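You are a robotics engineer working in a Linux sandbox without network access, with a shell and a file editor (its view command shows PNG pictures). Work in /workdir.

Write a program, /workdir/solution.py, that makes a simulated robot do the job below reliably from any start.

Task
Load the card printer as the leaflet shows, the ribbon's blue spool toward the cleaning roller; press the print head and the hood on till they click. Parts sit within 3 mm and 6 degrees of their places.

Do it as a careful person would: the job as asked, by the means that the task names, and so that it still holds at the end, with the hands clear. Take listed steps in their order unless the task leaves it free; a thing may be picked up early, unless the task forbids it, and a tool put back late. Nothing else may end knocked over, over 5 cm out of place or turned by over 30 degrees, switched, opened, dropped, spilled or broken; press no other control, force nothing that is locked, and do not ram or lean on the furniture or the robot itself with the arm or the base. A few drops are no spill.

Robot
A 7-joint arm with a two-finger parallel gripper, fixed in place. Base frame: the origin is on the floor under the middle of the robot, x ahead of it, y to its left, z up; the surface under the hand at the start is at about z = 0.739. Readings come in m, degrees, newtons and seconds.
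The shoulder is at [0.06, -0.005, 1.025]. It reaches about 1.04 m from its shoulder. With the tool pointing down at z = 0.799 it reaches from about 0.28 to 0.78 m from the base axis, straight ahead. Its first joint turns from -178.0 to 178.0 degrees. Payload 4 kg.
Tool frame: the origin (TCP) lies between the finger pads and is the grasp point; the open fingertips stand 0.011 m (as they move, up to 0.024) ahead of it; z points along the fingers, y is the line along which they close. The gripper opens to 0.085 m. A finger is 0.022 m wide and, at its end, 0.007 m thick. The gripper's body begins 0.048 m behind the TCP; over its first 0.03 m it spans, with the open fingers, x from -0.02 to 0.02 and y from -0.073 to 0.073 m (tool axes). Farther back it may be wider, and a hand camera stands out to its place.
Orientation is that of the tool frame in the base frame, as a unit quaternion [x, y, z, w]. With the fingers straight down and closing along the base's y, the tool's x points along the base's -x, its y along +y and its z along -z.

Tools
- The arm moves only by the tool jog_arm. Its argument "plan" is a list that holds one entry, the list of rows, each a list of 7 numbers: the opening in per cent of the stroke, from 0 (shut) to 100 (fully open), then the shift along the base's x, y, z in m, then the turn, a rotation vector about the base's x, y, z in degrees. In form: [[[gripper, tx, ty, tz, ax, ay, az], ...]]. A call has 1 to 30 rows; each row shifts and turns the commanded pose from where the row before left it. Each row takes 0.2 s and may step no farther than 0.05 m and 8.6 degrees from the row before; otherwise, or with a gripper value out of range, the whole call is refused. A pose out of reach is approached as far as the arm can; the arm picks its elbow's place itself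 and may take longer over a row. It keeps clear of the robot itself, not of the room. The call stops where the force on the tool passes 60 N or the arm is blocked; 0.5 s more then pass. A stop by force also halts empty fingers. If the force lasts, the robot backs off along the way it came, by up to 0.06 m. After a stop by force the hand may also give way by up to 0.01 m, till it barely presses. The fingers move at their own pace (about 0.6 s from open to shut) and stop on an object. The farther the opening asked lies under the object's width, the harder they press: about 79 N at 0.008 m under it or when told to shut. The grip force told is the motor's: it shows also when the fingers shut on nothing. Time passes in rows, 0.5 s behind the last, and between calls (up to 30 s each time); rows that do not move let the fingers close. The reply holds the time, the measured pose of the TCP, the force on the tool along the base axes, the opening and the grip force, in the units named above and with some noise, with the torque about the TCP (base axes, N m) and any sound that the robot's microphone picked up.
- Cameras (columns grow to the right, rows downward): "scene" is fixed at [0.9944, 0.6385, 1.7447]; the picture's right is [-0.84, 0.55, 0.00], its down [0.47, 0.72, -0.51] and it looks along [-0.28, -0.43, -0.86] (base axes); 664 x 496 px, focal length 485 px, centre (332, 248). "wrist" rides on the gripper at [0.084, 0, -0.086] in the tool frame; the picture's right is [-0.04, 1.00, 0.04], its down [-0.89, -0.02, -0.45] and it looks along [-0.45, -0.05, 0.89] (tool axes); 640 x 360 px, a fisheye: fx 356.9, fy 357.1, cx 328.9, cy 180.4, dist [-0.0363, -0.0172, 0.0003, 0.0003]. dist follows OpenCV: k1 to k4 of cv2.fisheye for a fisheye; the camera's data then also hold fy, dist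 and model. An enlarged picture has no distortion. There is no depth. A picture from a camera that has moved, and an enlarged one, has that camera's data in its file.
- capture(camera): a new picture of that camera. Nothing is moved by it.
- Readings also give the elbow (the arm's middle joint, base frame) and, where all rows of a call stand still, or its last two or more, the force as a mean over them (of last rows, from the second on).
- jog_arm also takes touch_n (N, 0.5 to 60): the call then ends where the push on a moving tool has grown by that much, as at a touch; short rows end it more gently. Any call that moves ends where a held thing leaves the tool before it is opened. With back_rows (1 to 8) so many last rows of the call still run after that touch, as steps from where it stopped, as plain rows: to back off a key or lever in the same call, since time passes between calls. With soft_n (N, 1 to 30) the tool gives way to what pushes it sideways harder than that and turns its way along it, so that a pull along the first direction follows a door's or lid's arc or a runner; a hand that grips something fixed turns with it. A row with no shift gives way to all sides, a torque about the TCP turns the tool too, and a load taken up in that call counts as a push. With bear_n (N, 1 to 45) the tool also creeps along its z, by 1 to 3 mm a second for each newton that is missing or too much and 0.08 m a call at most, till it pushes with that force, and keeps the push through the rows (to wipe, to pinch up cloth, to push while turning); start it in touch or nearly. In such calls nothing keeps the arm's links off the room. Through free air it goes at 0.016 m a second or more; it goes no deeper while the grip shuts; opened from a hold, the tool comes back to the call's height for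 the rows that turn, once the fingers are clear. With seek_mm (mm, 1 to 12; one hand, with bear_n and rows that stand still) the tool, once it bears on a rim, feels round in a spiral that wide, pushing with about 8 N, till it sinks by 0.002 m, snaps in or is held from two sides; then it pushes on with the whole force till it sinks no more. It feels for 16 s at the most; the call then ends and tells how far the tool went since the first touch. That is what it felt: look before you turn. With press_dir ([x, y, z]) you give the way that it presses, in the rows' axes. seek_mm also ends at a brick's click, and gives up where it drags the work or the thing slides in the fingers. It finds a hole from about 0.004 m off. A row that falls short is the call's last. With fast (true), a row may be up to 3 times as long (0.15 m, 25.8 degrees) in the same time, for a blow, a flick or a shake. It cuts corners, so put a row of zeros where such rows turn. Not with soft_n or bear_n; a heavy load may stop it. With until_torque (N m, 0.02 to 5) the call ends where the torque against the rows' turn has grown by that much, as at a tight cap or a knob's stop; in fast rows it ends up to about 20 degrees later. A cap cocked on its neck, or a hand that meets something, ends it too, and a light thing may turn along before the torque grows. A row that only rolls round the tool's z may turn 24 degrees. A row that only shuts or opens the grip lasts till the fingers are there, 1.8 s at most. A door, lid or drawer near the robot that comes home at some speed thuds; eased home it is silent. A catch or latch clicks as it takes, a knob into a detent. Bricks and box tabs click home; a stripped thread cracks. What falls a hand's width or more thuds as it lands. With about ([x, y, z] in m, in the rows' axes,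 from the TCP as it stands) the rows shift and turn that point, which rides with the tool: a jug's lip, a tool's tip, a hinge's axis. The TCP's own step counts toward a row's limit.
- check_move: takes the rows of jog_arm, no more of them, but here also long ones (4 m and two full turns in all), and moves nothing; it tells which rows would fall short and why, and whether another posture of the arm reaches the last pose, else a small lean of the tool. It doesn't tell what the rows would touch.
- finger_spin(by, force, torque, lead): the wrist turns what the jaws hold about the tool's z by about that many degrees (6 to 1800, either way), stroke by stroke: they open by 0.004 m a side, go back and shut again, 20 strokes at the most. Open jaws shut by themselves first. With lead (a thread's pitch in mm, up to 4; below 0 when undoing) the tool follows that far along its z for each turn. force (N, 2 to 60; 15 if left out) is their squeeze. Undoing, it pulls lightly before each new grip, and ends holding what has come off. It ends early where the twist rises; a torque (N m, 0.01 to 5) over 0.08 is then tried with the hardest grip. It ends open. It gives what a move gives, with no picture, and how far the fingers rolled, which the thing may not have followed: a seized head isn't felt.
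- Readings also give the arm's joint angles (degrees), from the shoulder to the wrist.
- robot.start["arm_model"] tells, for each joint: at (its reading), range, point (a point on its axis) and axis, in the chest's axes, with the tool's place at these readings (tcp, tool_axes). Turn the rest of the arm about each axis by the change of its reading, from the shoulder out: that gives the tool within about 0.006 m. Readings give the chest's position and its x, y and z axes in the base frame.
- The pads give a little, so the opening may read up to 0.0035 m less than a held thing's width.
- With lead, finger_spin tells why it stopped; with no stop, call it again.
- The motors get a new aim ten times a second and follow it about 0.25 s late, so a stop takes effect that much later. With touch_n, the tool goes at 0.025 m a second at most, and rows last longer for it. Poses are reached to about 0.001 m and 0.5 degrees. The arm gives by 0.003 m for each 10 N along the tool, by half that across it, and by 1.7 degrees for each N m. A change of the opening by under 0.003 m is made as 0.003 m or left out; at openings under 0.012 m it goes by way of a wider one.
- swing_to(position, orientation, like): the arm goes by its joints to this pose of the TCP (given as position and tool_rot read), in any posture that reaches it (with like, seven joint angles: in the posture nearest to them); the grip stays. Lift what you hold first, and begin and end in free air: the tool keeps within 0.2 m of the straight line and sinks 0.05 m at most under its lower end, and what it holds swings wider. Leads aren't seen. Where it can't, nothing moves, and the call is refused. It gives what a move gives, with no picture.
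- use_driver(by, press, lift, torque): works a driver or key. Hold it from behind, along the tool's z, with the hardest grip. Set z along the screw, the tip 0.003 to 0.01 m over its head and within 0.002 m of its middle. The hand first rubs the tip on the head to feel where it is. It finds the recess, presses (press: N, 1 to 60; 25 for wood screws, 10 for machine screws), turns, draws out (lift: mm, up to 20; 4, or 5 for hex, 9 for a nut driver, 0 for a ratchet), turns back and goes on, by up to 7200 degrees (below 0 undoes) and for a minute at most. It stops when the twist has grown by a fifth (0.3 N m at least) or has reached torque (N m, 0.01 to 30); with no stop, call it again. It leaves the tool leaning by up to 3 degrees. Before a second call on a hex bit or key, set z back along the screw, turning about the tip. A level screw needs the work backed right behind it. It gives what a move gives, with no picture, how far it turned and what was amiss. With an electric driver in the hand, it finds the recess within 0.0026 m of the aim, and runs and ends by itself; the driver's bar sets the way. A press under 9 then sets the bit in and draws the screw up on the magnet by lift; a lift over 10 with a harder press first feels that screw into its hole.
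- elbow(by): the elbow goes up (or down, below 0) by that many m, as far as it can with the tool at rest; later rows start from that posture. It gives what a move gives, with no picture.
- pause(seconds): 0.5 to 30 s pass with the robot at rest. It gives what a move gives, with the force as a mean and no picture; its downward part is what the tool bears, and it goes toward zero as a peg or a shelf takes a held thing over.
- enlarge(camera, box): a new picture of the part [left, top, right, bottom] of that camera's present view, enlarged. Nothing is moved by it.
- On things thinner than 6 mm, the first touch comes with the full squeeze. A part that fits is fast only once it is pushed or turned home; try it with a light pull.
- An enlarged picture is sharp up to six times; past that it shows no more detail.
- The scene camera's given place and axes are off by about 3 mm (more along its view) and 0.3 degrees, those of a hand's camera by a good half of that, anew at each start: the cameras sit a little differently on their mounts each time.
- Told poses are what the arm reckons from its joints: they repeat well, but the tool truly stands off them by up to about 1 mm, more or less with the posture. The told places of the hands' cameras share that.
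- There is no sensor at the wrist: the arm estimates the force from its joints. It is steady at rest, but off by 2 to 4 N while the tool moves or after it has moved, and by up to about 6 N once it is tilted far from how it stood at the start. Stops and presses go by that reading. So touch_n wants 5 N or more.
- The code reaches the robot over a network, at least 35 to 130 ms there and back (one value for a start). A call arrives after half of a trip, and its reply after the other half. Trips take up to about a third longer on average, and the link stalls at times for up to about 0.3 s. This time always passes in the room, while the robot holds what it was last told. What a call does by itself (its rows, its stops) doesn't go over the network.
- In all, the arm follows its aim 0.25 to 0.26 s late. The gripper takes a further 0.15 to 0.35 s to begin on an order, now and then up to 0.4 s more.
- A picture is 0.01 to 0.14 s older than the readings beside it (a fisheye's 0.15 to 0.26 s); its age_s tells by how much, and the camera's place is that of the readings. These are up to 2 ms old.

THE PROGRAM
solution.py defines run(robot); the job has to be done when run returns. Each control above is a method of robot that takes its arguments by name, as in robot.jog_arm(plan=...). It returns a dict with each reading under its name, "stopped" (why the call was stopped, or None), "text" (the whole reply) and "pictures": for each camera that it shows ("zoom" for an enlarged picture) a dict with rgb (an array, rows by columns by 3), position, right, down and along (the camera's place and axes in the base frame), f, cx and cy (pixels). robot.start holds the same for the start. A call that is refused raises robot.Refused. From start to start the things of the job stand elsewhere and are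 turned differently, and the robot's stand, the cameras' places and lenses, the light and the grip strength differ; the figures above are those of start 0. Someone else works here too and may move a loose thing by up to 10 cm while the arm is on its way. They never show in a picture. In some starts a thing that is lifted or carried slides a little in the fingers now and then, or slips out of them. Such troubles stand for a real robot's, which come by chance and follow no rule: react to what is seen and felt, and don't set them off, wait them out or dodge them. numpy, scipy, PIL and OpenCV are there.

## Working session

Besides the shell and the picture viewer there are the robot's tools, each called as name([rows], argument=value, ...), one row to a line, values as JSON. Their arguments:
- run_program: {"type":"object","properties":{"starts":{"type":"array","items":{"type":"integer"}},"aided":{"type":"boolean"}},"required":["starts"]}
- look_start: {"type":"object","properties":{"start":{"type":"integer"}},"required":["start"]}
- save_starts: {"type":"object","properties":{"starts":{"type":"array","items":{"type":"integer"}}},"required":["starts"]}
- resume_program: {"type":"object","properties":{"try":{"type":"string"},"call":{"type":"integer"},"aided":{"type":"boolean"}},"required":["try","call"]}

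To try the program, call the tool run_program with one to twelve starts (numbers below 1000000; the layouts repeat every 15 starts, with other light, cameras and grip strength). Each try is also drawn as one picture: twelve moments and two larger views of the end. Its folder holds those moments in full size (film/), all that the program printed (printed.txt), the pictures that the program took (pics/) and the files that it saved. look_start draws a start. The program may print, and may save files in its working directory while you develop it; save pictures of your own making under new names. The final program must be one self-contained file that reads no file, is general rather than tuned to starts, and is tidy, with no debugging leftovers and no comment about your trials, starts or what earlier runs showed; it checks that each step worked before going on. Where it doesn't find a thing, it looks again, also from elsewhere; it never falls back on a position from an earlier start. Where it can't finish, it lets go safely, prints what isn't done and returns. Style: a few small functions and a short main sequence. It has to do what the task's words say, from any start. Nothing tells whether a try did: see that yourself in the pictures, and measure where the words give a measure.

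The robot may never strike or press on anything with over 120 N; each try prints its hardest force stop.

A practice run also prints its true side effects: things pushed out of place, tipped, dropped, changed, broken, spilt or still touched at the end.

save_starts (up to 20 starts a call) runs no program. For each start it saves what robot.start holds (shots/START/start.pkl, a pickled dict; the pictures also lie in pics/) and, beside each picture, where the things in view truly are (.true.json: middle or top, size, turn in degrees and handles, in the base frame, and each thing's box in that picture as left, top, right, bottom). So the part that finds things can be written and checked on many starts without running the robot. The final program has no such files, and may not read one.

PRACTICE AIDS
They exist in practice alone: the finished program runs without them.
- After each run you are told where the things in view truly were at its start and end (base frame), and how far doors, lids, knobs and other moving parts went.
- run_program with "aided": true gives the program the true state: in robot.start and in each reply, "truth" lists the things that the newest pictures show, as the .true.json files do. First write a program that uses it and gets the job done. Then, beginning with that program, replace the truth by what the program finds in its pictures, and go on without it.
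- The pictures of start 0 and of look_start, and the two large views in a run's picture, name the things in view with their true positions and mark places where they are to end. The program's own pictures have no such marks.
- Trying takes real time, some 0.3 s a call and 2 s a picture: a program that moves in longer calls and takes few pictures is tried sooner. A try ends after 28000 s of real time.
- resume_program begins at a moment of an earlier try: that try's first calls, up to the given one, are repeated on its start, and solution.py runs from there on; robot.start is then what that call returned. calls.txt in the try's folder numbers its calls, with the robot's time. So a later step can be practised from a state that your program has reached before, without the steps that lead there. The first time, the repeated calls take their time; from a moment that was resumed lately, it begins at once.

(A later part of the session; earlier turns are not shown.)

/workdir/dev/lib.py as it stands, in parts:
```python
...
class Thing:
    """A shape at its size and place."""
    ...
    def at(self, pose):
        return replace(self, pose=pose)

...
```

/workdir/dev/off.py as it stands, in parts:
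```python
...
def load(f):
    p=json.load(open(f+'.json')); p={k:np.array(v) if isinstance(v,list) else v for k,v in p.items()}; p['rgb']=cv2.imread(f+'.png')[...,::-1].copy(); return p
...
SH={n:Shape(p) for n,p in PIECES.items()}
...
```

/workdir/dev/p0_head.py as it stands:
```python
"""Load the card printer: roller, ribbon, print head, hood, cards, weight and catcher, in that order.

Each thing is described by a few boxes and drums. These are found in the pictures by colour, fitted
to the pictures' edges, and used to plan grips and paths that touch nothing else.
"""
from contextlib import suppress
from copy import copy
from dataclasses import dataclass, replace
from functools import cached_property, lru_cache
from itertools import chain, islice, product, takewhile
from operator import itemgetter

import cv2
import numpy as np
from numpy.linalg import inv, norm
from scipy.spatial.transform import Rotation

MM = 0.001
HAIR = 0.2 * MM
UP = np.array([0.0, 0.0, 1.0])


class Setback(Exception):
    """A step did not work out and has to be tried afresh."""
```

```bash
cd /workdir/dev; export OMP_NUM_THREADS=1; cat tr.py; python3 tr.py 039_start69 45 215
```

```text
"""trace of a run: tr.py run [from [to]]"""
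from u import *
import glob,re
exec(open('p0_head.py').read()); exec(open('p1_geometry.py').read())
np.set_printoptions(precision=1)
r=glob.glob(f'/workdir/runs/{sys.argv[1]}*')[0]; d=pickle.load(open(r+'/log.pkl','rb'))
a=int(sys.argv[2]) if len(sys.argv)>2 else 0; z=int(sys.argv[3]) if len(sys.argv)>3 else 9999
brief=len(sys.argv)<=2
f=lambda v:'['+' '.join(f'{x:.1f}' for x in v)+']'
for i,(n,k,rep,st) in enumerate(d['calls'],1):
    if not a<=i<=z: continue
    snd=re.findall(r'.*(?:heard|REFUSED).*',rep['text'])
    if n!='enlarge' and (not brief or rep.get('stopped') or snd):
        who='<'.join(x for x in st[:3] if x not in('jog',))
        mv=f(np.sum(k['plan'][0],0)[1:4]*1e3)+f" g{k['plan'][0][0][0]*.85:.0f}" if n=='jog_arm' else ''
        print(i,who,mv,*((f(np.array(rep['position'])*1e3),'F'+f(rep['wrist_force']),f"gap{rep['finger_gap']*1e3:.1f}/{rep['gripper_force']:.0f}") if 'position' in rep else ()),(rep.get('stopped') or '')[:60],*snd)
    for c,nm,p0,p1,sc,vs,_ in d['fits']:
        if c==i and (not brief or sc<.5): e=difference(p0,p1); print('   fit',nm,vs,f'{sc:.2f}',f(e[0]*1e3),f(e[1]))
    for c,t in d['notes']:
        if c==i and (not brief or 'SIGHT' not in t): print('  ',c,re.sub(' +',' ',t))
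45 swing_to<swing<travel  [647.1 288.1 907.8] F[0.2 -2.5 2.6] gap33.6/0 
46 swing_to<swing<travel  [661.7 292.1 857.2] F[-0.5 -0.4 0.5] gap33.6/0 
47 settle<travel [0.0 0.0 0.0] g33 [661.4 292.2 857.6] F[-1.2 -0.7 0.3] gap33.6/0 
   fit cleaning roller [15] 0.65 [0.1 0.6 -0.0] [0.0 -0.0 -0.0]
49 glide<pick [0.8 -0.4 -60.3] g33 [661.5 292.0 796.7] F[0.1 1.3 0.9] gap33.6/0 
   fit cleaning roller [16] 0.68 [-0.3 -0.1 -0.0] [-0.0 -0.0 0.1]
51 glide<pick [0.4 -0.3 0.6] g33 [662.4 291.6 796.6] F[-0.2 1.0 0.0] gap33.6/0 
52 settle<set_jaws [0.0 0.0 0.0] g0 [662.4 291.6 797.9] F[0.0 1.8 0.2] gap12.4/22 
53 glide<rise [0.0 0.0 35.0] g0 [662.1 292.1 832.3] F[-0.6 -0.3 -0.5] gap12.4/22 
55 swing_to<swing<travel  [652.3 291.1 881.6] F[-2.9 -1.7 0.5] gap12.4/22 
56 swing_to<swing<travel  [642.7 -103.3 918.1] F[0.9 -1.6 1.8] gap12.4/22 
57 settle<travel [0.0 0.0 0.0] g0 [643.0 -102.9 917.8] F[0.9 -1.7 1.8] gap12.4/22 
   fit cleaning roller [18, 19] 0.61 [1.1 -2.4 1.1] [-3.6 -0.9 1.6]
   fit printer [18, 19] 0.79 [-0.1 0.0 0.0] [0.0 0.0 -0.0]
   59 SIGHT in hand [ 1.72 1.95 -1.29] [-3.36 1.2 -0.64] printer [-0.03 0.05] -0.02
60 glide<insert [-0.5 -3.0 -6.0] g0 [642.6 -105.6 912.0] F[1.3 -0.4 1.5] gap12.4/22 
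61 glide<insert [-0.1 -0.3 -25.2] g0 [642.6 -106.5 887.3] F[-1.6 -0.3 2.0] gap12.4/22 
   fit cleaning roller [20, 21] 0.52 [3.9 -1.2 3.1] [0.3 -1.8 -0.7]
   fit printer [20, 21] 0.77 [-0.1 0.1 0.0] [0.0 -0.0 0.0]
   63 SIGHT in hand [ 4.12 0.93 -3.35] [0.17 1.6 0.5 ] printer [-0.01 0.01] 0.00
64 glide<line_up [-2.9 2.0 -4.6] g0 [640.3 -104.3 883.1] F[-0.7 -3.2 4.4] gap12.4/22 
65 glide<line_up [-0.6 -0.2 -0.4] g0 [639.8 -104.7 883.1] F[-0.9 -3.0 4.3] gap12.4/22 
66 glide<lower [-0.1 0.2 -36.4] g0 [640.0 -105.1 882.7] F[-3.2 -1.7 2.2] gap12.4/21 stopped in row 5: the force on the tool changed by as much a
67 glide<press [-0.5 0.2 -3.0] g0 [639.0 -105.1 882.3] F[-2.2 -2.5 4.5] gap12.4/22 
68 glide<press [-0.3 0.1 -3.0] g0 [639.3 -105.1 882.4] F[-2.8 -1.7 8.6] gap12.4/21 
69 glide<press [-0.4 0.2 -1.7] g0 [639.1 -105.1 882.2] F[-3.0 -1.5 10.9] gap12.4/22 
70 glide<press [-0.4 0.2 -1.5] g0 [639.1 -105.2 882.1] F[-3.6 -1.5 12.6] gap12.4/22 
71 glide<press [-0.5 0.2 -1.5] g0 [638.8 -105.1 881.8] F[-3.7 -3.2 14.7] gap12.4/22 
72 ease<goes_home [1.0 -1.0 9.8] g0 [638.5 -104.7 882.5] F[0.5 -2.6 2.8] gap12.4/22 
73 feel_round<lower [0.0 0.0 0.0] g0 [642.2 -106.3 879.0] F[-2.8 -0.7 7.9] gap12.8/22 
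74 swing_to<feel_round<lower  [642.1 -106.4 879.0] F[-0.7 0.8 0.9] gap12.8/21 
75 glide<press [-0.0 0.6 -3.0] g0 [642.4 -106.2 878.8] F[-1.4 0.1 4.2] gap12.8/22 
76 glide<press [-0.2 0.5 -3.0] g0 [642.4 -106.1 878.8] F[-0.9 -0.2 8.3] gap12.4/21 
77 glide<press [-0.1 0.5 -1.9] g0 [642.6 -106.1 878.7] F[-0.9 0.0 9.7] gap12.4/21 
78 glide<press [-0.1 0.5 -1.5] g0 [642.8 -105.9 878.5] F[-1.9 -0.7 13.0] gap12.4/21 
79 glide<press [-0.2 0.4 -1.5] g0 [642.8 -105.8 878.5] F[-1.1 -1.2 14.4] gap12.4/22 
80 ease<goes_home [1.3 -1.9 10.4] g0 [642.6 -106.2 878.7] F[-1.1 -0.8 0.3] gap12.4/21 
81 glide<insert [-2.9 1.7 5.0] g0 [639.9 -104.1 883.8] F[-1.1 -0.6 0.3] gap12.4/22 
   fit cleaning roller [22, 23] 0.43 [1.4 -1.0 2.6] [-1.3 0.9 -0.1]
   fit printer [22, 23] 0.78 [-0.1 -0.0 0.0] [0.0 -0.0 0.0]
   83 SIGHT in hand [ 1.9 0.74 -3.02] [-1.37 -0.67 0.11] printer [-0.05 -0. ] 0.01
84 glide<line_up [-2.8 -0.5 -4.0] g0 [638.6 -105.2 883.0] F[-0.9 -1.7 5.9] gap12.4/22 
85 glide<line_up [-1.5 0.6 -3.2] g0 [638.5 -105.2 882.9] F[-0.2 -1.7 8.4] gap12.4/22 
86 glide<line_up [-1.4 0.6 -3.1] g0 [638.7 -105.8 882.5] F[1.9 -3.9 10.8] gap12.4/21 
87 glide<line_up [-1.6 1.2 -2.7] g0 [638.3 -105.4 882.0] F[2.3 -5.1 14.5] gap12.4/22 
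88 glide<lower [-1.2 0.8 -38.2] g0 [637.9 -105.4 881.7] F[-1.6 -2.0 1.3] gap12.4/22 stopped in row 5: the force on the tool changed by as much a
89 glide<press [-0.7 0.5 -3.0] g0 [638.4 -105.5 881.7] F[-2.9 -2.1 5.2] gap12.4/22 
90 glide<press [-0.8 0.5 -3.0] g0 [638.3 -105.2 881.7] F[-0.7 -3.6 8.5] gap12.4/21 
91 glide<press [-0.6 0.2 -3.0] g0 [638.3 -105.2 881.7] F[0.3 -2.9 10.4] gap12.4/22 
92 glide<press [-0.6 0.3 -3.0] g0 [638.3 -105.2 881.6] F[-1.5 -2.1 15.1] gap12.4/22 
93 glide<press [-0.6 0.5 -2.6] g0 [638.2 -104.9 881.6] F[-1.6 -2.7 21.4] gap12.4/21 
94 glide<press [-0.8 0.4 -1.5] g0 [638.2 -105.0 881.5] F[-2.2 -2.4 20.3] gap12.4/21 
95 glide<press [-0.7 0.5 -1.5] g0 [638.2 -104.9 881.5] F[-1.5 -3.1 23.3] gap12.4/22 
96 ease<goes_home [5.0 -2.4 17.4] g0 [638.8 -105.2 882.0] F[-1.0 -0.8 1.9] gap12.4/22 
97 feel_round<lower [0.0 0.0 0.0] g0 [644.4 -108.4 868.1] F[-1.5 0.4 3.3] gap12.4/22 stopped in row 3: it sank and bears again, or is held from t
98 swing_to<feel_round<lower  [644.4 -108.4 868.1] F[-1.7 0.0 2.8] gap12.4/22 
99 glide<press [-0.7 0.8 -3.0] g0 [644.3 -108.4 867.5] F[-2.7 -0.3 5.9] gap12.4/22 
100 glide<press [-0.8 0.8 -3.0] g0 [644.0 -107.9 866.4] F[-1.9 -2.1 7.0] gap12.4/22 
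101 glide<press [-0.7 0.5 -3.0] g0 [643.9 -107.9 865.4] F[-4.4 -1.6 10.3] gap12.4/22 
102 glide<press [-1.1 0.6 -3.0] g0 [643.8 -107.6 863.4] F[-2.2 -1.7 11.2] gap12.4/22 
103 glide<press [-0.8 0.5 -3.0] g0 [643.1 -107.2 860.1] F[-1.1 -2.8 10.1] gap12.4/22 
104 glide<press [-0.6 0.4 -3.0] g0 [642.9 -106.9 856.6] F[-1.1 -3.4 8.2] gap12.4/22 
105 glide<press [-0.6 0.2 -3.0] g0 [642.5 -106.8 855.7] F[-0.2 -3.7 9.6] gap12.4/22 
106 glide<press [-0.4 0.2 -3.0] g0 [642.2 -106.8 855.5] F[-2.2 -3.5 14.1] gap12.4/22 
107 glide<press [-0.8 0.3 -3.0] g0 [642.3 -106.8 854.9] F[-2.1 -2.3 20.9] gap12.8/22 
108 glide<press [-1.0 0.4 -1.8] g0 [642.4 -106.6 854.7] F[-0.9 -3.0 19.3] gap12.8/22 
109 glide<press [-0.4 0.3 -1.5] g0 [642.3 -106.4 854.5] F[0.5 -3.6 20.7] gap12.8/22 
110 glide<press [-0.3 0.2 -1.5] g0 [642.3 -106.0 854.4] F[-0.2 -3.5 22.3] gap12.8/22 
111 glide<press [-0.4 0.2 -1.5] g0 [642.3 -105.9 854.2] F[-0.1 -3.3 26.9] gap12.8/22 
112 ease<goes_home [6.3 -3.0 19.5] g0 [642.9 -106.8 854.9] F[0.4 -1.6 0.9] gap12.8/22 
113 glide<insert [-5.8 2.2 25.9] g0 [641.7 -107.5 877.5] F[-1.2 1.4 -0.9] gap12.4/22 stopped in row 4: the force on the tool changed by as much a
114 settle<recover [0.0 0.0 0.0] g0 [641.7 -107.4 877.6] F[-1.3 1.1 -1.3] gap12.4/22 
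115 swing_to<swing<travel  [650.6 -109.3 919.2] F[0.2 0.1 1.0] gap12.4/22 
116 swing_to<swing<travel  [667.0 298.2 872.6] F[-1.8 -0.1 0.6] gap12.4/22 
117 swing_to<swing<travel  [655.8 293.7 826.2] F[-1.4 0.0 1.4] gap12.4/22 
118 settle<travel [0.0 0.0 0.0] g0 [655.7 293.5 825.7] F[-1.3 0.1 1.3] gap12.4/21 
   fit cleaning roller [24, 25] 0.57 [-6.4 3.1 -6.0] [2.1 0.8 1.1]
   120 SIGHT in hand [-6.36 -2.21 6.42] [ 2.04 -1.02 -1.12] printer [0. 0.] 0.00
121 glide<set_down [6.3 -2.8 -11.5] g0 [662.2 290.6 814.3] F[0.8 0.5 2.5] gap12.4/22 
122 glide<set_down [-0.2 0.1 -21.6] g0 [662.4 291.4 796.9] F[0.7 1.2 7.6] gap12.4/22 
123 ease<let_go [0.5 0.6 4.3] g0 [663.1 291.6 797.1] F[-0.1 0.3 3.4] gap12.4/22 
124 settle<set_jaws [0.0 0.0 0.0] g34 [663.0 291.6 797.0] F[0.0 0.7 2.5] gap34.4/0 
125 glide<let_go [1.1 -2.2 59.9] g34 [663.7 289.2 856.7] F[-2.2 0.1 1.3] gap34.4/0 
126 swing_to<swing<travel  [648.6 284.2 907.4] F[-0.7 -0.5 -1.6] gap34.4/0 
127 swing_to<swing<travel  [625.3 290.4 952.8] F[2.5 -0.2 -0.4] gap34.4/0 
128 settle<travel [0.0 0.0 0.0] g34 [625.1 289.4 953.0] F[1.9 0.1 -0.9] gap34.4/0 
   fit cleaning roller [26, 27] 0.80 [-0.5 -0.0 -0.0] [0.0 0.0 -0.9]
131 swing_to<swing<travel  [607.8 -153.1 1053.7] F[1.1 1.5 0.0] gap34.4/0 
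132 settle<travel [0.0 0.0 0.0] g34 [608.0 -152.9 1053.4] F[1.2 1.5 -0.1] gap34.4/0 
   fit printer [28, 29] 0.77 [-0.1 0.2 -0.0] [0.0 0.0 0.1]
   134 PLAN cleaning roller w11 c10 tilt 0>0 goal [ 0.64 -0.1 0.8 ]
135 settle<set_jaws [0.0 0.0 0.0] g33 [608.0 -152.9 1053.5] F[1.3 1.7 -0.1] gap34.4/0 
136 swing_to<swing<travel  [644.6 288.4 907.9] F[0.3 -1.1 0.3] gap34.4/0 
137 swing_to<swing<travel  [661.3 294.6 857.4] F[-1.1 -1.2 1.0] gap34.4/0 
138 settle<travel [0.0 0.0 0.0] g33 [661.3 294.4 857.7] F[-0.4 -0.8 0.5] gap34.4/0 
   fit cleaning roller [30] 0.65 [0.5 0.4 -0.0] [-0.0 0.0 -0.1]
140 glide<pick [1.6 -1.5 -60.0] g33 [663.2 293.3 797.7] F[-0.2 -0.7 3.3] gap34.4/0 
   fit cleaning roller [31] 0.58 [-0.0 -0.4 -0.0] [0.0 -0.0 -0.2]
142 glide<pick [-0.3 -0.7 -0.0] g33 [663.0 292.3 798.0] F[0.1 0.3 2.5] gap34.4/0 
143 settle<set_jaws [0.0 0.0 0.0] g0 [663.0 292.4 798.0] F[0.1 0.3 2.4] gap12.4/22 
144 glide<rise [0.0 0.0 35.0] g0 [663.1 292.4 833.2] F[0.9 0.0 -0.3] gap12.4/22 
146 swing_to<swing<travel  [651.3 288.5 882.8] F[0.3 -0.4 1.2] gap12.4/22 
147 swing_to<swing<travel  [655.1 290.5 905.4] F[-1.6 0.5 0.1] gap12.4/22 
148 swing_to<swing<travel  [642.5 -102.9 918.2] F[1.7 -0.4 1.1] gap12.4/22 
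149 settle<travel [0.0 0.0 0.0] g0 [642.6 -102.7 918.2] F[1.8 -0.6 1.1] gap12.4/22 
   fit cleaning roller [33, 34] 0.54 [0.6 -2.0 -4.7] [-3.0 1.0 0.8]
   fit printer [33, 34] 0.76 [-0.3 0.1 0.0] [0.0 0.0 0.0]
   151 SIGHT in hand [0.93 1.57 4.58] [-2.48 -0.95 -0.27] printer [-0.2 0.02] -0.01
152 glide<insert [-2.6 -2.5 -0.9] g0 [639.7 -105.1 917.2] F[0.3 -1.1 0.1] gap12.4/22 
153 glide<insert [0.3 -0.1 -24.9] g0 [639.7 -105.1 891.9] F[-0.3 0.1 2.2] gap12.4/22 
   fit cleaning roller [35, 36] 0.48 [3.8 -1.4 2.1] [-1.2 -3.4 -0.8]
   fit printer [35, 36] 0.77 [-0.2 0.1 0.0] [0.0 -0.0 -0.0]
   155 SIGHT in hand [ 4.35 1.28 -2.02] [-1.15 4.2 0.53] printer [-0.02 0.01] -0.01
156 glide<line_up [0.1 0.1 -2.3] g0 [640.2 -105.1 892.0] F[0.4 -0.6 3.8] gap12.4/22 
157 glide<lower [-0.4 0.1 -38.4] g0 [641.2 -105.8 890.7] F[0.6 0.8 2.0] gap12.4/22 stopped in row 5: the force on the tool changed by as much a
158 glide<press [0.1 0.2 -3.0] g0 [640.5 -105.5 891.1] F[-0.6 -0.4 5.7] gap12.4/21 
159 glide<press [-0.2 0.0 -2.7] g0 [640.4 -105.7 890.8] F[-1.7 0.4 9.7] gap12.4/22 
160 glide<press [-0.3 0.2 -1.5] g0 [640.7 -105.6 890.8] F[-2.3 -0.5 11.5] gap12.4/22 
161 glide<press [-0.4 0.0 -1.5] g0 [640.6 -105.7 890.6] F[-1.6 -0.1 12.6] gap12.4/22 
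162 glide<press [-0.2 0.1 -1.5] g0 [640.5 -105.9 890.6] F[-4.0 -0.3 16.7] gap12.4/22 
163 ease<goes_home [0.4 -0.7 10.1] g0 [639.3 -105.2 891.1] F[2.1 -0.3 1.5] gap12.4/22 
164 feel_round<lower [0.0 0.0 0.0] g0 [636.7 -112.3 886.1] F[4.8 8.2 7.8] gap12.8/22 
165 swing_to<feel_round<lower  [636.2 -112.4 886.0] F[1.1 0.7 0.8] gap12.8/21 
166 glide<press [0.1 0.2 -3.0] g0 [636.5 -112.3 885.9] F[0.9 0.9 5.0] gap12.8/22 
167 glide<press [0.1 0.2 -3.0] g0 [636.8 -112.2 885.7] F[0.6 0.7 9.3] gap12.8/22 
168 glide<press [0.0 0.2 -1.5] g0 [637.0 -112.1 885.6] F[0.4 0.8 10.9] gap12.8/22 
169 glide<press [0.0 0.2 -1.5] g0 [637.4 -111.8 885.6] F[0.1 0.8 12.4] gap12.4/22 
170 glide<press [-0.0 0.3 -1.5] g0 [637.7 -111.4 885.1] F[1.1 0.7 14.5] gap12.4/22 
171 ease<goes_home [0.7 -0.3 9.5] g0 [637.5 -111.5 885.3] F[0.6 0.2 1.9] gap12.4/22 
172 glide<insert [2.3 6.5 5.3] g0 [638.8 -108.0 890.3] F[-1.2 -4.0 -2.4] gap12.4/22 
   fit cleaning roller [37, 38] 0.45 [-1.2 2.6 -3.5] [2.2 -0.2 -0.3]
   fit printer [37, 38] 0.78 [-0.2 0.1 0.0] [0.0 -0.0 0.0]
   174 SIGHT in hand [-1.47 -2.28 4.35] [2.11 0.27 0.22] printer [-0.01 -0. ] 0.01
175 glide<line_up [2.9 2.6 3.5] g0 [641.6 -106.2 893.1] F[-4.0 -5.0 -0.5] gap12.4/21 
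176 glide<line_up [0.1 0.8 0.7] g0 [641.6 -105.8 894.1] F[-1.5 -5.1 -1.0] gap12.4/21 
177 glide<lower [0.1 0.4 -36.3] g0 [642.6 -105.6 890.2] F[-0.6 -1.2 2.5] gap12.4/22 stopped in row 6: the force on the tool changed by as much a
178 glide<press [0.2 0.7 -2.1] g0 [643.7 -105.7 889.9] F[-1.2 -1.6 5.5] gap12.4/22 
179 glide<press [0.1 0.6 -1.5] g0 [644.4 -105.5 889.8] F[-1.1 -1.8 7.1] gap12.4/22 
180 glide<press [0.0 0.6 -1.5] g0 [644.5 -105.5 889.7] F[-1.7 -1.7 9.6] gap12.4/22 
181 ease<goes_home [1.6 -1.7 4.6] g0 [644.9 -105.7 889.5] F[-0.2 -0.3 0.8] gap12.4/22 
182 feel_round<lower [0.0 0.0 0.0] g0 [650.6 -105.7 881.0] F[-0.6 -2.7 9.6] gap12.4/22 
183 swing_to<feel_round<lower  [650.7 -105.7 880.9] F[-0.7 -1.1 2.1] gap12.4/22 
184 glide<press [0.2 0.7 -2.2] g0 [650.8 -105.5 880.9] F[-2.0 -1.8 4.4] gap12.4/22 
185 glide<press [-0.0 0.5 -1.5] g0 [650.8 -105.5 880.9] F[-2.5 -1.8 6.0] gap12.4/22 
186 glide<press [-0.1 0.5 -1.5] g0 [650.8 -105.4 880.8] F[-1.4 -3.2 8.8] gap12.4/22 
187 glide<press [0.0 0.3 -1.5] g0 [650.9 -105.3 880.8] F[-1.6 -3.0 9.4] gap12.4/22 
188 ease<goes_home [0.2 -1.7 6.5] g0 [650.8 -105.5 880.9] F[-0.5 -1.5 1.9] gap12.4/22 
189 glide<insert [-9.1 0.1 13.9] g0 [642.0 -105.4 895.0] F[-0.9 -1.0 -0.3] gap12.4/22 
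   fit cleaning roller [39, 40] 0.41 [0.1 -1.5 2.1] [-1.0 1.9 0.3]
   fit printer [39, 40] 0.77 [-0.0 0.1 0.0] [0.0 0.0 0.0]
   191 SIGHT in hand [-0.05 1.49 -1.7 ] [-0.99 -2.4 -0.11] printer [0.02 0.02] 0.01
192 glide<line_up [-2.8 0.6 -2.9] g0 [639.1 -106.4 891.5] F[-0.3 -2.8 1.7] gap12.4/23 
193 glide<line_up [0.1 1.6 0.6] g0 [639.0 -105.9 891.9] F[-0.6 -4.9 0.1] gap12.4/22 
194 glide<line_up [0.2 1.1 0.2] g0 [639.3 -106.0 892.6] F[-0.8 -6.0 0.0] gap12.4/22 
195 glide<line_up [-0.1 1.2 -0.5] g0 [639.0 -105.7 892.6] F[-1.1 -6.8 0.3] gap12.4/22 
196 glide<lower [0.2 0.9 -36.5] g0 [640.7 -105.2 890.4] F[-1.4 -0.3 0.2] gap12.8/22 stopped in row 6: the force on the tool changed by as much a
197 glide<press [-0.1 1.1 -3.0] g0 [641.3 -105.4 890.1] F[-2.1 -0.9 4.9] gap12.8/22 
198 glide<press [-0.1 1.0 -1.9] g0 [641.3 -105.3 890.1] F[-1.7 -1.3 6.8] gap12.8/22 
199 glide<press [-0.1 0.9 -1.5] g0 [641.3 -105.2 890.1] F[-1.1 -2.7 9.4] gap12.8/22 
200 glide<press [-0.0 0.7 -1.5] g0 [641.3 -105.2 890.1] F[-1.5 -2.6 10.6] gap12.8/22 
201 ease<goes_home [0.9 -3.8 7.6] g0 [641.0 -105.9 890.1] F[-1.6 0.1 1.8] gap12.8/22 
202 feel_round<lower [0.0 0.0 0.0] g0 [643.9 -106.5 882.5] F[-2.7 0.0 7.4] gap12.4/22 
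203 swing_to<feel_round<lower  [643.8 -106.5 882.5] F[-3.3 -0.5 1.3] gap12.4/22 
204 glide<press [-0.4 1.1 -3.0] g0 [643.9 -106.2 882.4] F[-3.1 -1.7 4.7] gap12.4/22 
205 glide<press [-0.4 0.9 -1.9] g0 [644.0 -106.1 882.3] F[-3.6 -1.9 7.4] gap12.4/22 
206 glide<press [-0.4 0.8 -1.5] g0 [644.2 -106.0 882.3] F[-2.6 -2.7 8.8] gap12.4/21 
207 glide<press [-0.3 0.7 -1.5] g0 [644.3 -105.9 882.2] F[-2.8 -3.2 9.9] gap12.4/22 
208 glide<press [-0.3 0.6 -1.5] g0 [644.3 -105.7 882.1] F[-1.9 -4.2 12.5] gap12.4/22 
209 ease<goes_home [2.1 -3.3 9.0] g0 [644.2 -106.3 882.3] F[-2.8 -0.7 1.5] gap12.4/22 
210 settle<recover [0.0 0.0 0.0] g0 [644.2 -106.3 882.3] F[-3.1 -0.8 1.0] gap12.4/22 
211 swing_to<swing<travel  [652.1 -106.5 924.1] F[-0.3 -0.7 -0.6] gap12.4/22 
212 swing_to<swing<travel  [651.0 289.8 911.2] F[-1.3 -1.1 1.0] gap12.4/22 
213 swing_to<swing<travel  [647.6 287.6 889.1] F[-0.7 0.0 0.4] gap12.4/22 
214 swing_to<swing<travel  [664.9 294.6 838.2] F[-1.5 1.8 1.1] gap12.4/22 
215 settle<travel [0.0 0.0 0.0] g0 [664.7 294.3 838.6] F[-0.6 1.4 1.5] gap12.4/22 
```

View /workdir/runs/039_start69/film.png

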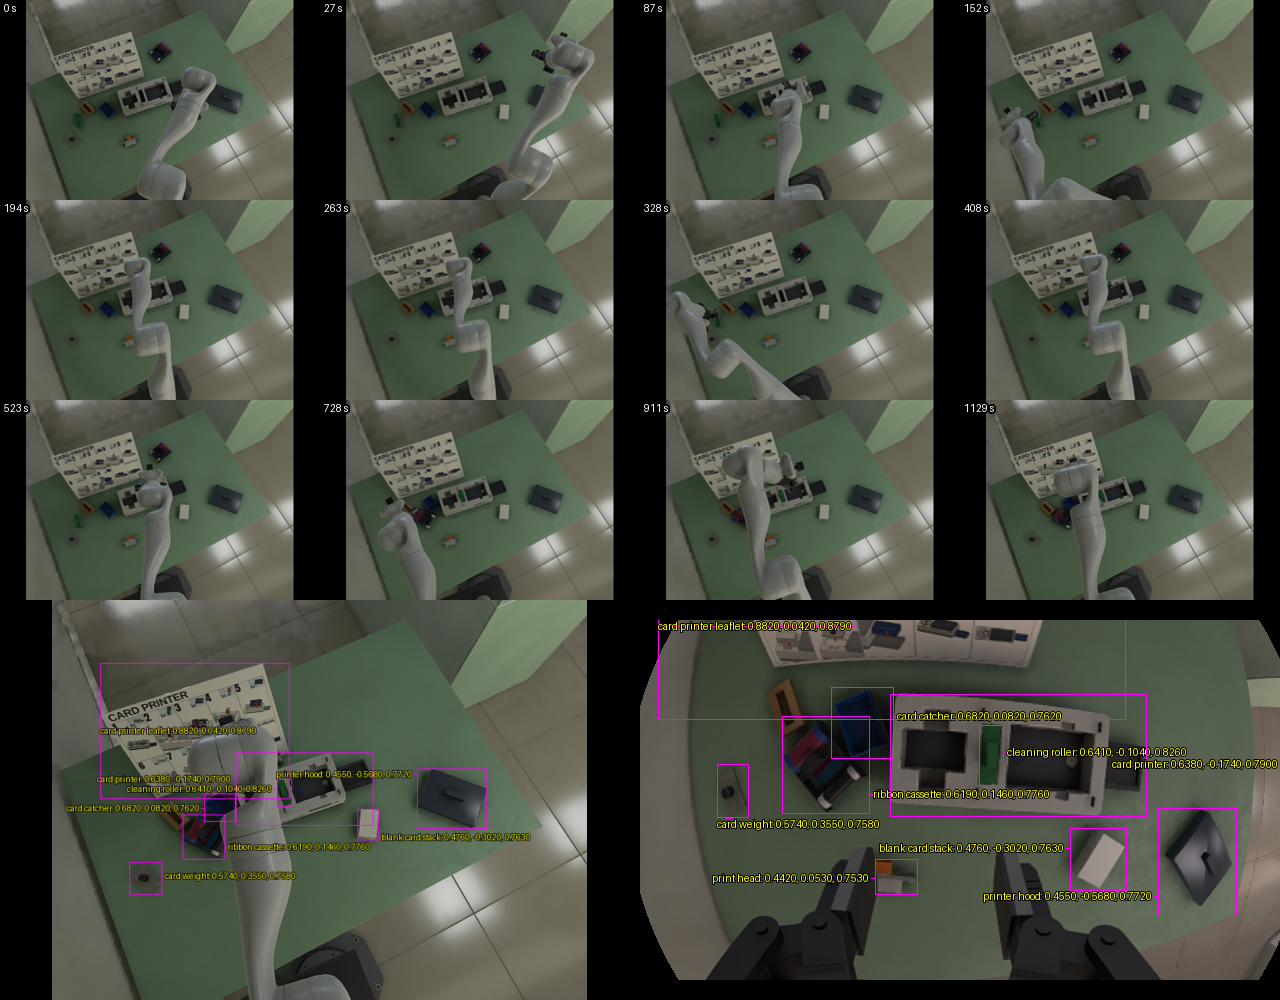

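```bash
cd /workdir/dev; export OMP_NUM_THREADS=1; cat vw.py fits.py rb.py u.py; python3 fits.py 039_start69 "cleaning roller" 0 600; python3 vw.py 039_start69 59 63
```

```text
"""vw.py run call [call...]: overlays of the fits made after those calls"""
from off import *
s,d,V=runviews(sys.argv[1]); ims=[]
import os
Z=int(os.environ.get('Z',400))
for v in V: v.mount=d['mounts'][v.camera]
for c,nm,p0,p1,sc,vs,oth in d['fits']:
    if str(c) in sys.argv[2:] and os.environ.get('N','') in nm:
        t=Thing(nm,SH[nm],p1,d['things']['printer'][1]); O=[Thing(n,SH[n],*x) for n,x in oth.items()]
        for i in vs:
            v=V[i]; crop=int(np.clip(1.6*t.radius*v.focal/norm(t.middle-v.eye),40,v.size.min()//2))
            im=draw(v,[t]+[o for o in O if o.name=='printer'],O,crop=crop,zoom=Z/2/crop); cv2.putText(im,f'{c} {nm} {sc:.2f}/{likeness(t,[v],O):.2f}',(3,14),0,.45,(0,255,255),1); ims.append(im)
mont(ims,'/tmp/a.png',min(len(ims),1280//Z),1,False)
from u import *
import glob
d=pickle.load(open(glob.glob(f'../runs/{sys.argv[1]}*')[0]+'/log.pkl','rb')); P=d['things']['printer'][0]
for c,nm,p0,p1,sc,vs,_ in d['fits']:
    if sys.argv[2] in nm and int(sys.argv[3])<=c<=int(sys.argv[4]): T=np.linalg.inv(P)@p1; print(c,len(vs),round(sc,2),(T[:3,3]*1e3).round(),Rot.from_matrix(T[:3,:3]).as_euler('ZYX',degrees=True).round())
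"""bench as it was at a call of a run"""
from feas import *
def benchat(run,call):
    r=glob.glob(f'/workdir/runs/{run}*')[0]; d=pickle.load(open(r+'/log.pkl','rb')); s=int(r.split('start')[1].strip('/').split('_')[0])
    b=fakebench(s if glob.glob(f"../shots/{s}") else s%15); k=d['things']['printer'][1]
    c,nm,p0,p1,sc,vs,oth=[f for f in d['fits'] if f[0]<=call][-1]
    b.things={n:Thing(n,SH[n],*x) for n,x in oth.items()}; b.things[nm]=Thing(nm,SH[nm],p1,k); b.scale=k; b.table=b.things['printer'].pose[2,3]; b.table_axes,b.table_spans=d['axes'],d['spans']
    b.arm.reading=[x[2] for x in d['calls'][:call] if 'position' in x[2]][-1]
    return b,d,nm
if __name__=='__main__':
    b,d,nm=benchat('023_start28',171); p=b.things[nm]
    g,goal=plan(b,p); print(goal[:3,3],b.table_spans)
    b.load=p.at(inv(b.arm.tool)@p.pose); del b.things[nm]; b.arm.opening=16
    T=shift(z=HOVER)@goal@inv(b.load.pose); e=b.arm.nearest_posture(T); np.set_printoptions(precision=1); print(b.arm.joints,e)
    sl=lambda j:b.slack(j,b.arm.skeleton(j)[1],28,b.besides(),b.load)
    for j in (b.arm.joints,e):
        for h,w in b.arm.ways_up(j): print(round(h,2),[round(sl(x)*1e3) for x in w])
    print([round(sl(j-20*np.eye(7)[1])*1e3) for j in np.linspace(b.arm.joints,e,12)])
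import numpy as np,cv2,pickle,json,sys
sys.path.insert(0,'/workdir')
from scipy.spatial.transform import Rotation as Rot
from mont import mont
np.set_printoptions(precision=4,suppress=True,linewidth=170)
def pose(R,p):
    T=np.eye(4);T[:3,:3]=R;T[:3,3]=p;return T
def rz(d): return Rot.from_euler('z',d,degrees=True).as_matrix()
def cam(p): return pose(np.c_[p['right'],p['down'],p['along']],p['position'])
def proj(p,X):
    c=(X-p['position'])@np.c_[p['right'],p['down'],p['along']]
    return c[...,:2]/c[...,2:]*p['f']+[p['cx'],p['cy']]
def ortho(p,T,xr,yr,res=.25,grid=10):
    xs=np.arange(xr[0],xr[1],res);ys=np.arange(yr[1],yr[0],-res)
    X=np.stack([*np.meshgrid(xs,ys),np.zeros((len(ys),len(xs)))],-1)/1000@T[:3,:3].T+T[:3,3]
    uv=(proj(p,X)-.5).astype(np.float32)
    im=cv2.remap(p['rgb'][...,::-1],uv[...,0],uv[...,1],cv2.INTER_CUBIC)
    im=np.clip((im/np.percentile(im,99.5))**.6*255,0,255).astype(np.uint8)
    for x in range(int(np.ceil(xr[0]/grid))*grid,xr[1],grid):
        for y in range(int(np.ceil(yr[0]/grid))*grid,yr[1],grid):
            cv2.circle(im,(int((x-xr[0])/res),int((yr[1]-y)/res)),1,(0,0,255),-1)
        cv2.putText(im,str(x),(int((x-xr[0])/res)-12,12),0,.35,(0,0,255),1)
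    for y in range(int(np.ceil(yr[0]/grid))*grid,yr[1],grid): cv2.putText(im,str(y),(2,int((yr[1]-y)/res)+4),0,.35,(0,0,255),1)
    return im
LAY={int(k):v for k,v in json.load(open('/workdir/dev/layouts.json')).items()}
37 4 0.77 [-466.    4.   -0.] [-1. -0.  0.]
43 2 0.81 [-466.    4.   -0.] [-1. -0.  0.]
48 1 0.65 [-466.    5.   -0.] [-1. -0.  0.]
50 1 0.68 [-466.    4.   -0.] [-1. -0.  0.]
59 2 0.61 [-69.   4. 121.] [ 1. -3.  1.]
63 2 0.52 [-68.   7.  94.] [-2.  1.  2.]
83 2 0.43 [-69.   5.  93.] [-1. -1. -0.]
120 2 0.57 [-471.   -3.   29.] [ 0.  2. -1.]
130 2 0.8 [-467.    5.    0.] [-1. -0. -0.]
139 1 0.65 [-467.    5.    0.] [-1. -0. -0.]
141 1 0.58 [-467.    5.    0.] [-1. -0. -0.]
151 2 0.54 [-69.   4. 116.] [-180.    3.    1.]
155 2 0.48 [-68.   6.  92.] [178.   1.  -4.]
174 2 0.45 [-68.   0.  86.] [179.  -1.  -0.]
191 2 0.41 [-68.   3.  92.] [180.   1.   2.]
217 2 0.67 [-467.   16.   33.] [-1. -1. 13.]
227 2 0.49 [-466.    3.    7.] [-1.  2. 12.]
227 2 0.82 [-466.   -2.   -0.] [-2. -0.  0.]
235 1 0.72 [-465.   -2.   -0.] [-1. -0.  0.]
237 1 0.45 [-465.   -1.   -0.] [-2. -0.  0.]
246 2 0.38 [-71.   2. 120.] [-1.  0. -0.]
250 2 0.38 [-69.   2.  90.] [-1. -0. -0.]
258 2 0.48 [-70.   2.  63.] [-2. -4. -2.]
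266 2 0.6 [-67.   1.  65.] [-2. -4. -3.]
272 4 0.64 [-73.   4.  57.] [180.  -4.  -1.]
341 2 0.65 [-69.   3.  60.] [178.  -3.  -1.]
345 2 0.69 [-73.   4.  59.] [179.  -5.  -1.]
357 2 0.63 [-70.   3.  61.] [178.  -3.  -1.]
361 2 0.67 [-73.   3.  59.] [179.  -5.  -0.]
369 4 0.64 [-72.   4.  57.] [-1.  4.  2.]
392 2 0.66 [-70.   3.  62.] [178.  -3.  -1.]
396 2 0.68 [-73.   3.  60.] [179.  -5.  -0.]
405 4 0.65 [-72.   4.  57.] [-1.  4.  2.]
426 1 0.67 [-70.   4.  63.] [179.  -1.   2.]
428 1 0.29 [-68.  11.  67.] [179.   1.   0.]
436 2 0.64 [-69.   2. 115.] [-180.    3.   -2.]
440 2 0.56 [-67.   7.  94.] [180.   1.  -1.]
457 2 0.43 [-69.   7.  93.] [178.   1.  -4.]
493 2 0.58 [ 230. -195.   30.] [-179.   -4.    2.]
502 2 0.8 [ 233. -186.    4.] [-180.   -1.    1.]
510 1 0.54 [ 232. -186.    4.] [179.  -1.   1.]
512 1 0.37 [ 231. -186.    4.] [179.  -1.   1.]
521 2 0.39 [-68.   2. 116.] [-179.    1.   -1.]
525 2 0.42 [-70.  -0.  91.] [180.   0.   0.]
535 2 0.5 [-72.  -1.  63.] [179.   2.   2.]
```

View /tmp/a.png

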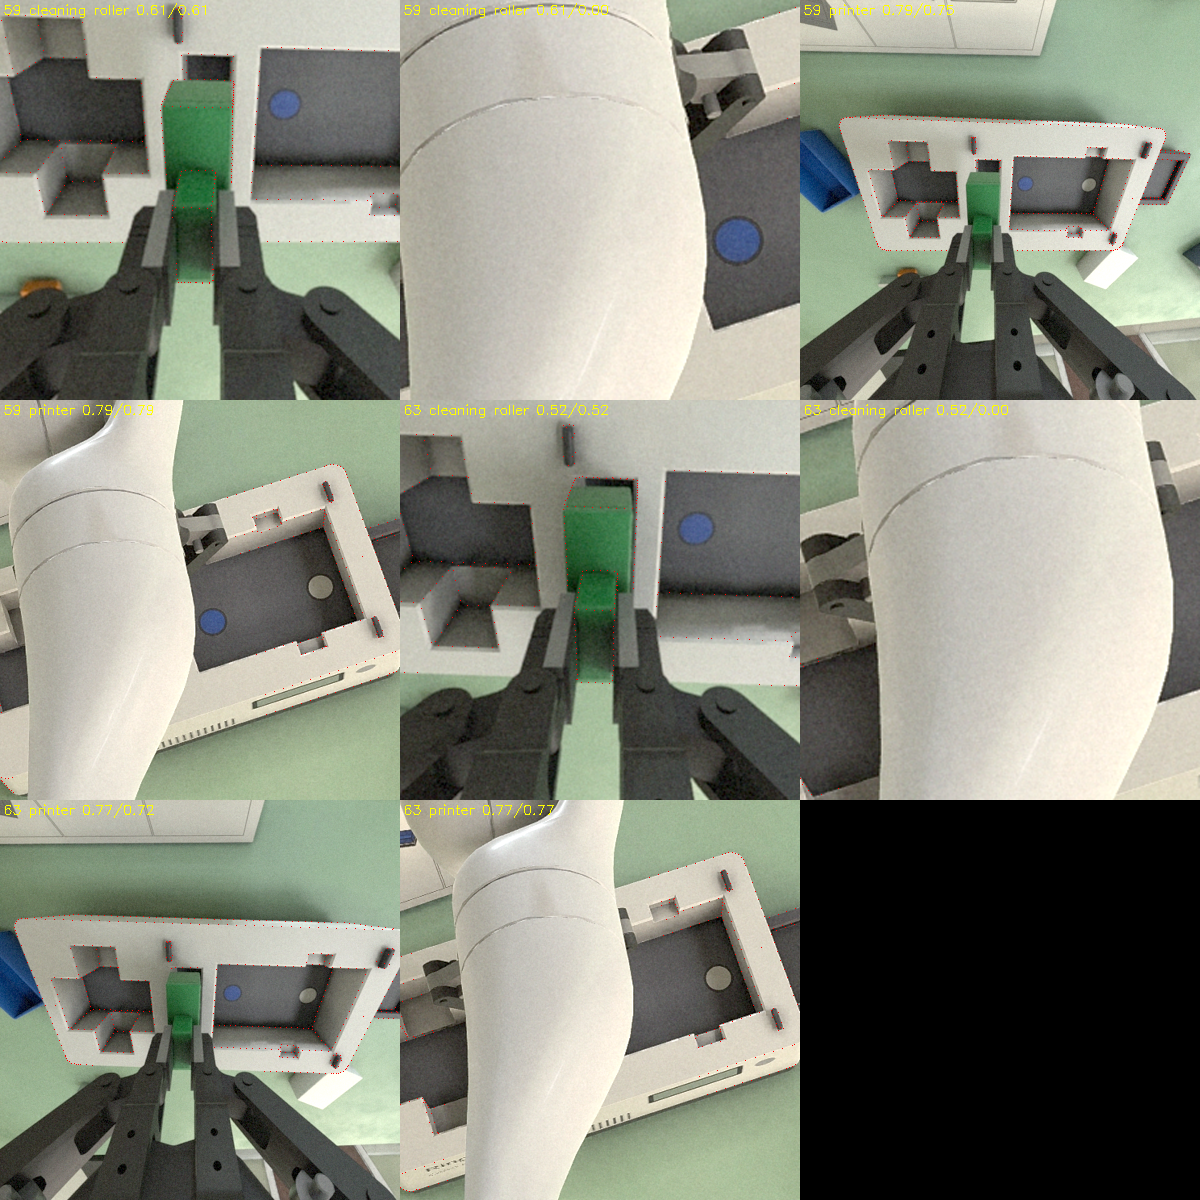

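```bash
cd /workdir/dev; export OMP_NUM_THREADS=1; cat off.py; cat > ft.py <<'EOF'
"""ft.py run part: fits against the logged truth (aided runs), in the part's own axes"""
from off import *
import glob
NAME={'card stack':'blank card stack','hood':'printer hood','printer':'card printer'}
def truth(d,c,nm,back=2):
    for call in d['calls'][max(0,c-back):c][::-1]:
        T=call[2].get('truth') or []
        for t in (T['things'] if isinstance(T,dict) else T):
            if t['name']==NAME.get(nm,nm): return t
if __name__=='__main__':
    d=pickle.load(open(glob.glob(f'../runs/{sys.argv[1]}*')[0]+'/log.pkl','rb')); k=d['things']['printer'][1]; P=d['things']['printer'][0]
    print('scale',k)
    for c,nm,p0,p1,sc,vs,_ in d['fits']:
        if sys.argv[2] in nm and (t:=truth(d,c,nm)):
            th=Thing(nm,SH[nm],p1,k); th0=th.at(p0)
            print(c,d['calls'][c-1][3][2:4],len(vs),round(sc,2),'before',((th0.middle-t['centre'])@P[:3,:3]*1e3).round(),'after',((th.middle-t['centre'])@P[:3,:3]*1e3).round(),'tilt',round(np.degrees(np.arccos(min(1,p1[2,2])))),t['tilt'],'size',t['size'],(th.shape.size*k).round(4))
EOF
python3 ft.py 039_start69 roller
```

```text
"""offline: views of a run"""
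from u import *
import glob,time
exec(open('/workdir/dev/lib.py').read())
import col
truepose=col.truepose; HT=col.HT; NAME=col.NAME
def load(f):
    p=json.load(open(f+'.json')); p={k:np.array(v) if isinstance(v,list) else v for k,v in p.items()}; p['rgb']=cv2.imread(f+'.png')[...,::-1].copy(); return p
class Fake:
    class Refused(Exception): pass
    def __init__(s,st): s.start=st
SH={n:Shape(p) for n,p in PIECES.items()}
def truething(s,n):
    T=truepose(s,n,False)
    if T is None: return None
    L=LAY[s%15]; k=L['card printer leaflet']['size'][0]/.392 if n=='leaflet' else L['card printer']['size'][0]/.413
    return Thing(n,SH[n],T,k)
def runviews(r):
    r=glob.glob(f'/workdir/runs/{r}*')[0] if not r.startswith('/') else r
    d=pickle.load(open(r+'/log.pkl','rb')); s=int(r.split('start')[1].strip('/').split('_')[0])
    fs=sorted(glob.glob(r+'/pics/*zoom.png')); V=[]; tc={}
    for f,(c,hp,gap,*rest) in zip(fs,d['views']):
        v=View(c,load(f[:-4]),np.eye(4),[Thing('hand',hand_shape(round(gap)),hp)]+([link(*rest[1][:2]),link(*rest[1][1:]),link(rest[1][2],rest[1][2]+.11*hp[:3,2])] if len(rest)>1 and np.ndim(rest[1])==2 else []),tc.get(c))
        if c not in tc:
            px=v.project(grid(np.array([0.65,0.05,.739]),0.25,0.45,0.01)); co=v.image[v.cells(px[v.frames(px)])]; g=co[:,1]/(co.sum(1)+30)
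            v.table_colour=tc[c]=np.median(co[g>np.percentile(g,40)],0)
        v.file=f; V.append(v)
    return s,d,V
def draw(v,things,others=(),col=(0,0,255),crop=None,zoom=1):
    im=cv2.imread(v.file); im=np.clip((im/np.percentile(im,99.5))**.7*255,0,255).astype(np.uint8)
    o=np.zeros(2)
    if crop:
        c=v.project(things[0].middle); o=np.clip(c-crop,0,v.size-2*crop).astype(int); im=im[o[1]:o[1]+2*crop,o[0]:o[0]+2*crop]
    im=cv2.resize(im,None,fx=zoom,fy=zoom,interpolation=cv2.INTER_CUBIC)
    for t in things:
        e=v.outline(t,[x for x in [*things,*others] if x is not t])
        for q in (v.project(t.outward(e[:,0]))-o+.5)*zoom-.5: cv2.circle(im,tuple(np.round(q).astype(int).tolist()),0 if zoom<2 else 1,col,-1)
    return im
scale 0.9527521741500764
37 ['look_down_on', 'survey'] 4 0.77 before [ 0. -1. -1.] after [ 0. -1. -1.] tilt 0 0 size [0.023, 0.076, 0.048] [0.0223 0.0756 0.0473]
43 ['look_for', 'accept'] 2 0.81 before [ 0. -1. -1.] after [ 1. -1. -1.] tilt 0 0 size [0.023, 0.076, 0.048] [0.0223 0.0756 0.0473]
48 ['pick', 'move'] 1 0.65 before [ 1. -1. -1.] after [ 0. -1. -1.] tilt 0 0 size [0.023, 0.076, 0.048] [0.0223 0.0756 0.0473]
50 ['pick', 'move'] 1 0.68 before [ 0. -1. -1.] after [ 0. -1. -1.] tilt 0 0 size [0.023, 0.076, 0.048] [0.0223 0.0756 0.0473]
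59 ['sight_load', 'sight_load'] 2 0.61 before [-0. -2. -1.] after [ 1. -1. -0.] tilt 4 0 size [0.023, 0.076, 0.048] [0.0223 0.0756 0.0473]
63 ['sight_load', 'sight_load'] 2 0.52 before [ 0. -0. -0.] after [1. 3. 3.] tilt 2 4 size [0.023, 0.076, 0.048] [0.0223 0.0756 0.0473]
83 ['sight_load', 'sight_load'] 2 0.43 before [2. 3. 3.] after [2. 5. 6.] tilt 1 4 size [0.023, 0.076, 0.048] [0.0223 0.0756 0.0473]
120 ['sight_load', 'sight_load'] 2 0.57 before [3. 5. 5.] after [ 1. -1. -1.] tilt 2 4 size [0.023, 0.076, 0.048] [0.0223 0.0756 0.0473]
130 ['look_for', 'accept'] 2 0.8 before [ 1. -1. -1.] after [ 1. -2. -1.] tilt 0 0 size [0.023, 0.076, 0.048] [0.0223 0.0756 0.0473]
139 ['pick', 'move'] 1 0.65 before [ 1. -2. -1.] after [ 0. -1. -1.] tilt 0 0 size [0.023, 0.076, 0.048] [0.0223 0.0756 0.0473]
141 ['pick', 'move'] 1 0.58 before [ 0. -1. -1.] after [ 1. -1. -1.] tilt 0 0 size [0.023, 0.076, 0.048] [0.0223 0.0756 0.0473]
151 ['sight_load', 'sight_load'] 2 0.54 before [ 1. -0.  8.] after [2. 1. 3.] tilt 3 0 size [0.023, 0.076, 0.048] [0.0223 0.0756 0.0473]
155 ['sight_load', 'sight_load'] 2 0.48 before [1. 1. 3.] after [2. 3. 5.] tilt 4 3 size [0.023, 0.076, 0.048] [0.0223 0.0756 0.0473]
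174 ['sight_load', 'sight_load'] 2 0.45 before [3. 5. 5.] after [1. 4. 1.] tilt 1 9 size [0.023, 0.076, 0.048] [0.0223 0.0756 0.0473]
191 ['sight_load', 'sight_load'] 2 0.41 before [0. 4. 0.] after [1. 5. 3.] tilt 2 11 size [0.023, 0.076, 0.048] [0.0223 0.0756 0.0473]
217 ['sight_load', 'sight_load'] 2 0.67 before [-0. -8.  2.] after [ 0. -1. -2.] tilt 13 12 size [0.023, 0.076, 0.048] [0.0223 0.0756 0.0473]
227 ['look_for', 'accept'] 2 0.49 before [0. 5. 5.] after [ 1. -1.  5.] tilt 12 0 size [0.023, 0.076, 0.048] [0.0223 0.0756 0.0473]
227 ['look_for', 'accept'] 2 0.82 before [ 1. -1. -1.] after [ 1. -1. -1.] tilt 0 0 size [0.023, 0.076, 0.048] [0.0223 0.0756 0.0473]
235 ['pick', 'move'] 1 0.72 before [ 1. -1. -1.] after [ 1. -1. -1.] tilt 0 0 size [0.023, 0.076, 0.048] [0.0223 0.0756 0.0473]
237 ['pick', 'move'] 1 0.45 before [ 1. -1. -1.] after [ 1. -1. -1.] tilt 0 0 size [0.023, 0.076, 0.048] [0.0223 0.0756 0.0473]
246 ['sight_load', 'sight_load'] 2 0.38 before [ 0. -0. -1.] after [ 1. -1. -1.] tilt 0 0 size [0.023, 0.076, 0.048] [0.0223 0.0756 0.0473]
250 ['sight_load', 'sight_load'] 2 0.38 before [ 0. -1. -2.] after [ 1. -1. -2.] tilt 0 0 size [0.023, 0.076, 0.048] [0.0223 0.0756 0.0473]
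258 ['check_seat', 'move'] 2 0.48 before [ 1. -2. -2.] after [-1. -1.  4.] tilt 4 0 size [0.023, 0.076, 0.048] [0.0223 0.0756 0.0473]
266 ['look_for', 'accept'] 2 0.6 before [-1. -1.  4.] after [ 1. -2.  6.] tilt 5 0 size [0.023, 0.076, 0.048] [0.0223 0.0756 0.0473]
272 ['look_down_on', 'look_for'] 4 0.64 before [-1. -1. -1.] after [-1. -1. -1.] tilt 4 0 size [0.023, 0.076, 0.048] [0.0223 0.0756 0.0473]
341 ['review', 'move'] 2 0.65 before [-1. -1. -1.] after [ 2. -1.  1.] tilt 3 0 size [0.023, 0.076, 0.048] [0.0223 0.0756 0.0473]
345 ['look_for', 'accept'] 2 0.69 before [-1. -1. -1.] after [-1. -1. -0.] tilt 5 0 size [0.023, 0.076, 0.048] [0.0223 0.0756 0.0473]
357 ['review', 'move'] 2 0.63 before [-1. -1. -0.] after [ 2. -1.  2.] tilt 3 0 size [0.023, 0.076, 0.048] [0.0223 0.0756 0.0473]
361 ['look_for', 'accept'] 2 0.67 before [-1. -1. -0.] after [-1. -1.  0.] tilt 5 0 size [0.023, 0.076, 0.048] [0.0223 0.0756 0.0473]
369 ['look_down_on', 'look_for'] 4 0.64 before [-0. -0. -2.] after [-1. -0. -2.] tilt 4 0 size [0.023, 0.076, 0.048] [0.0223 0.0756 0.0473]
392 ['review', 'move'] 2 0.66 before [-1. -1.  0.] after [ 2. -1.  3.] tilt 3 0 size [0.023, 0.076, 0.048] [0.0223 0.0756 0.0473]
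396 ['look_for', 'accept'] 2 0.68 before [-1. -1.  0.] after [-1. -2.  1.] tilt 5 0 size [0.023, 0.076, 0.048] [0.0223 0.0756 0.0473]
405 ['look_down_on', 'look_for'] 4 0.65 before [-0. -1. -2.] after [-0. -1. -2.] tilt 4 0 size [0.023, 0.076, 0.048] [0.0223 0.0756 0.0473]
426 ['pick', 'move'] 1 0.67 before [-1. -2.  1.] after [1. 0. 4.] tilt 2 0 size [0.023, 0.076, 0.048] [0.0223 0.0756 0.0473]
428 ['pick', 'move'] 1 0.29 before [1. 0. 4.] after [2. 7. 8.] tilt 1 0 size [0.023, 0.076, 0.048] [0.0223 0.0756 0.0473]
436 ['sight_load', 'sight_load'] 2 0.64 before [-0.  0.  4.] after [ 1. -1. -1.] tilt 4 2 size [0.023, 0.076, 0.048] [0.0223 0.0756 0.0473]
440 ['sight_load', 'sight_load'] 2 0.56 before [ 1. -1. -1.] after [2. 3. 3.] tilt 2 2 size [0.023, 0.076, 0.048] [0.0223 0.0756 0.0473]
457 ['sight_load', 'sight_load'] 2 0.43 before [2. 3. 3.] after [3. 7. 6.] tilt 4 3 size [0.023, 0.076, 0.048] [0.0223 0.0756 0.0473]
493 ['sight_load', 'sight_load'] 2 0.58 before [2. 7. 5.] after [-1. -2. -1.] tilt 4 5 size [0.023, 0.076, 0.048] [0.0223 0.0756 0.0473]
502 ['look_for', 'accept'] 2 0.8 before [-0. -2.  3.] after [-1. -2.  3.] tilt 2 0 size [0.023, 0.076, 0.048] [0.0223 0.0756 0.0473]
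510 ['pick', 'move'] 1 0.54 before [-1. -2.  3.] after [-2. -1.  3.] tilt 2 0 size [0.023, 0.076, 0.048] [0.0223 0.0756 0.0473]
512 ['pick', 'move'] 1 0.37 before [-2. -1.  3.] after [-3. -2.  3.] tilt 2 0 size [0.023, 0.076, 0.048] [0.0223 0.0756 0.0473]
521 ['sight_load', 'sight_load'] 2 0.39 before [-2. -2.  2.] after [ 1. -1. -2.] tilt 2 2 size [0.023, 0.076, 0.048] [0.0223 0.0756 0.0473]
525 ['sight_load', 'sight_load'] 2 0.42 before [ 1. -2. -2.] after [ 1. -2. -2.] tilt 0 1 size [0.023, 0.076, 0.048] [0.0223 0.0756 0.0473]
535 ['check_seat', 'move'] 2 0.5 before [ 0. -1. -2.] after [-2. -1.  4.] tilt 3 0 size [0.023, 0.076, 0.048] [0.0223 0.0756 0.0473]
```

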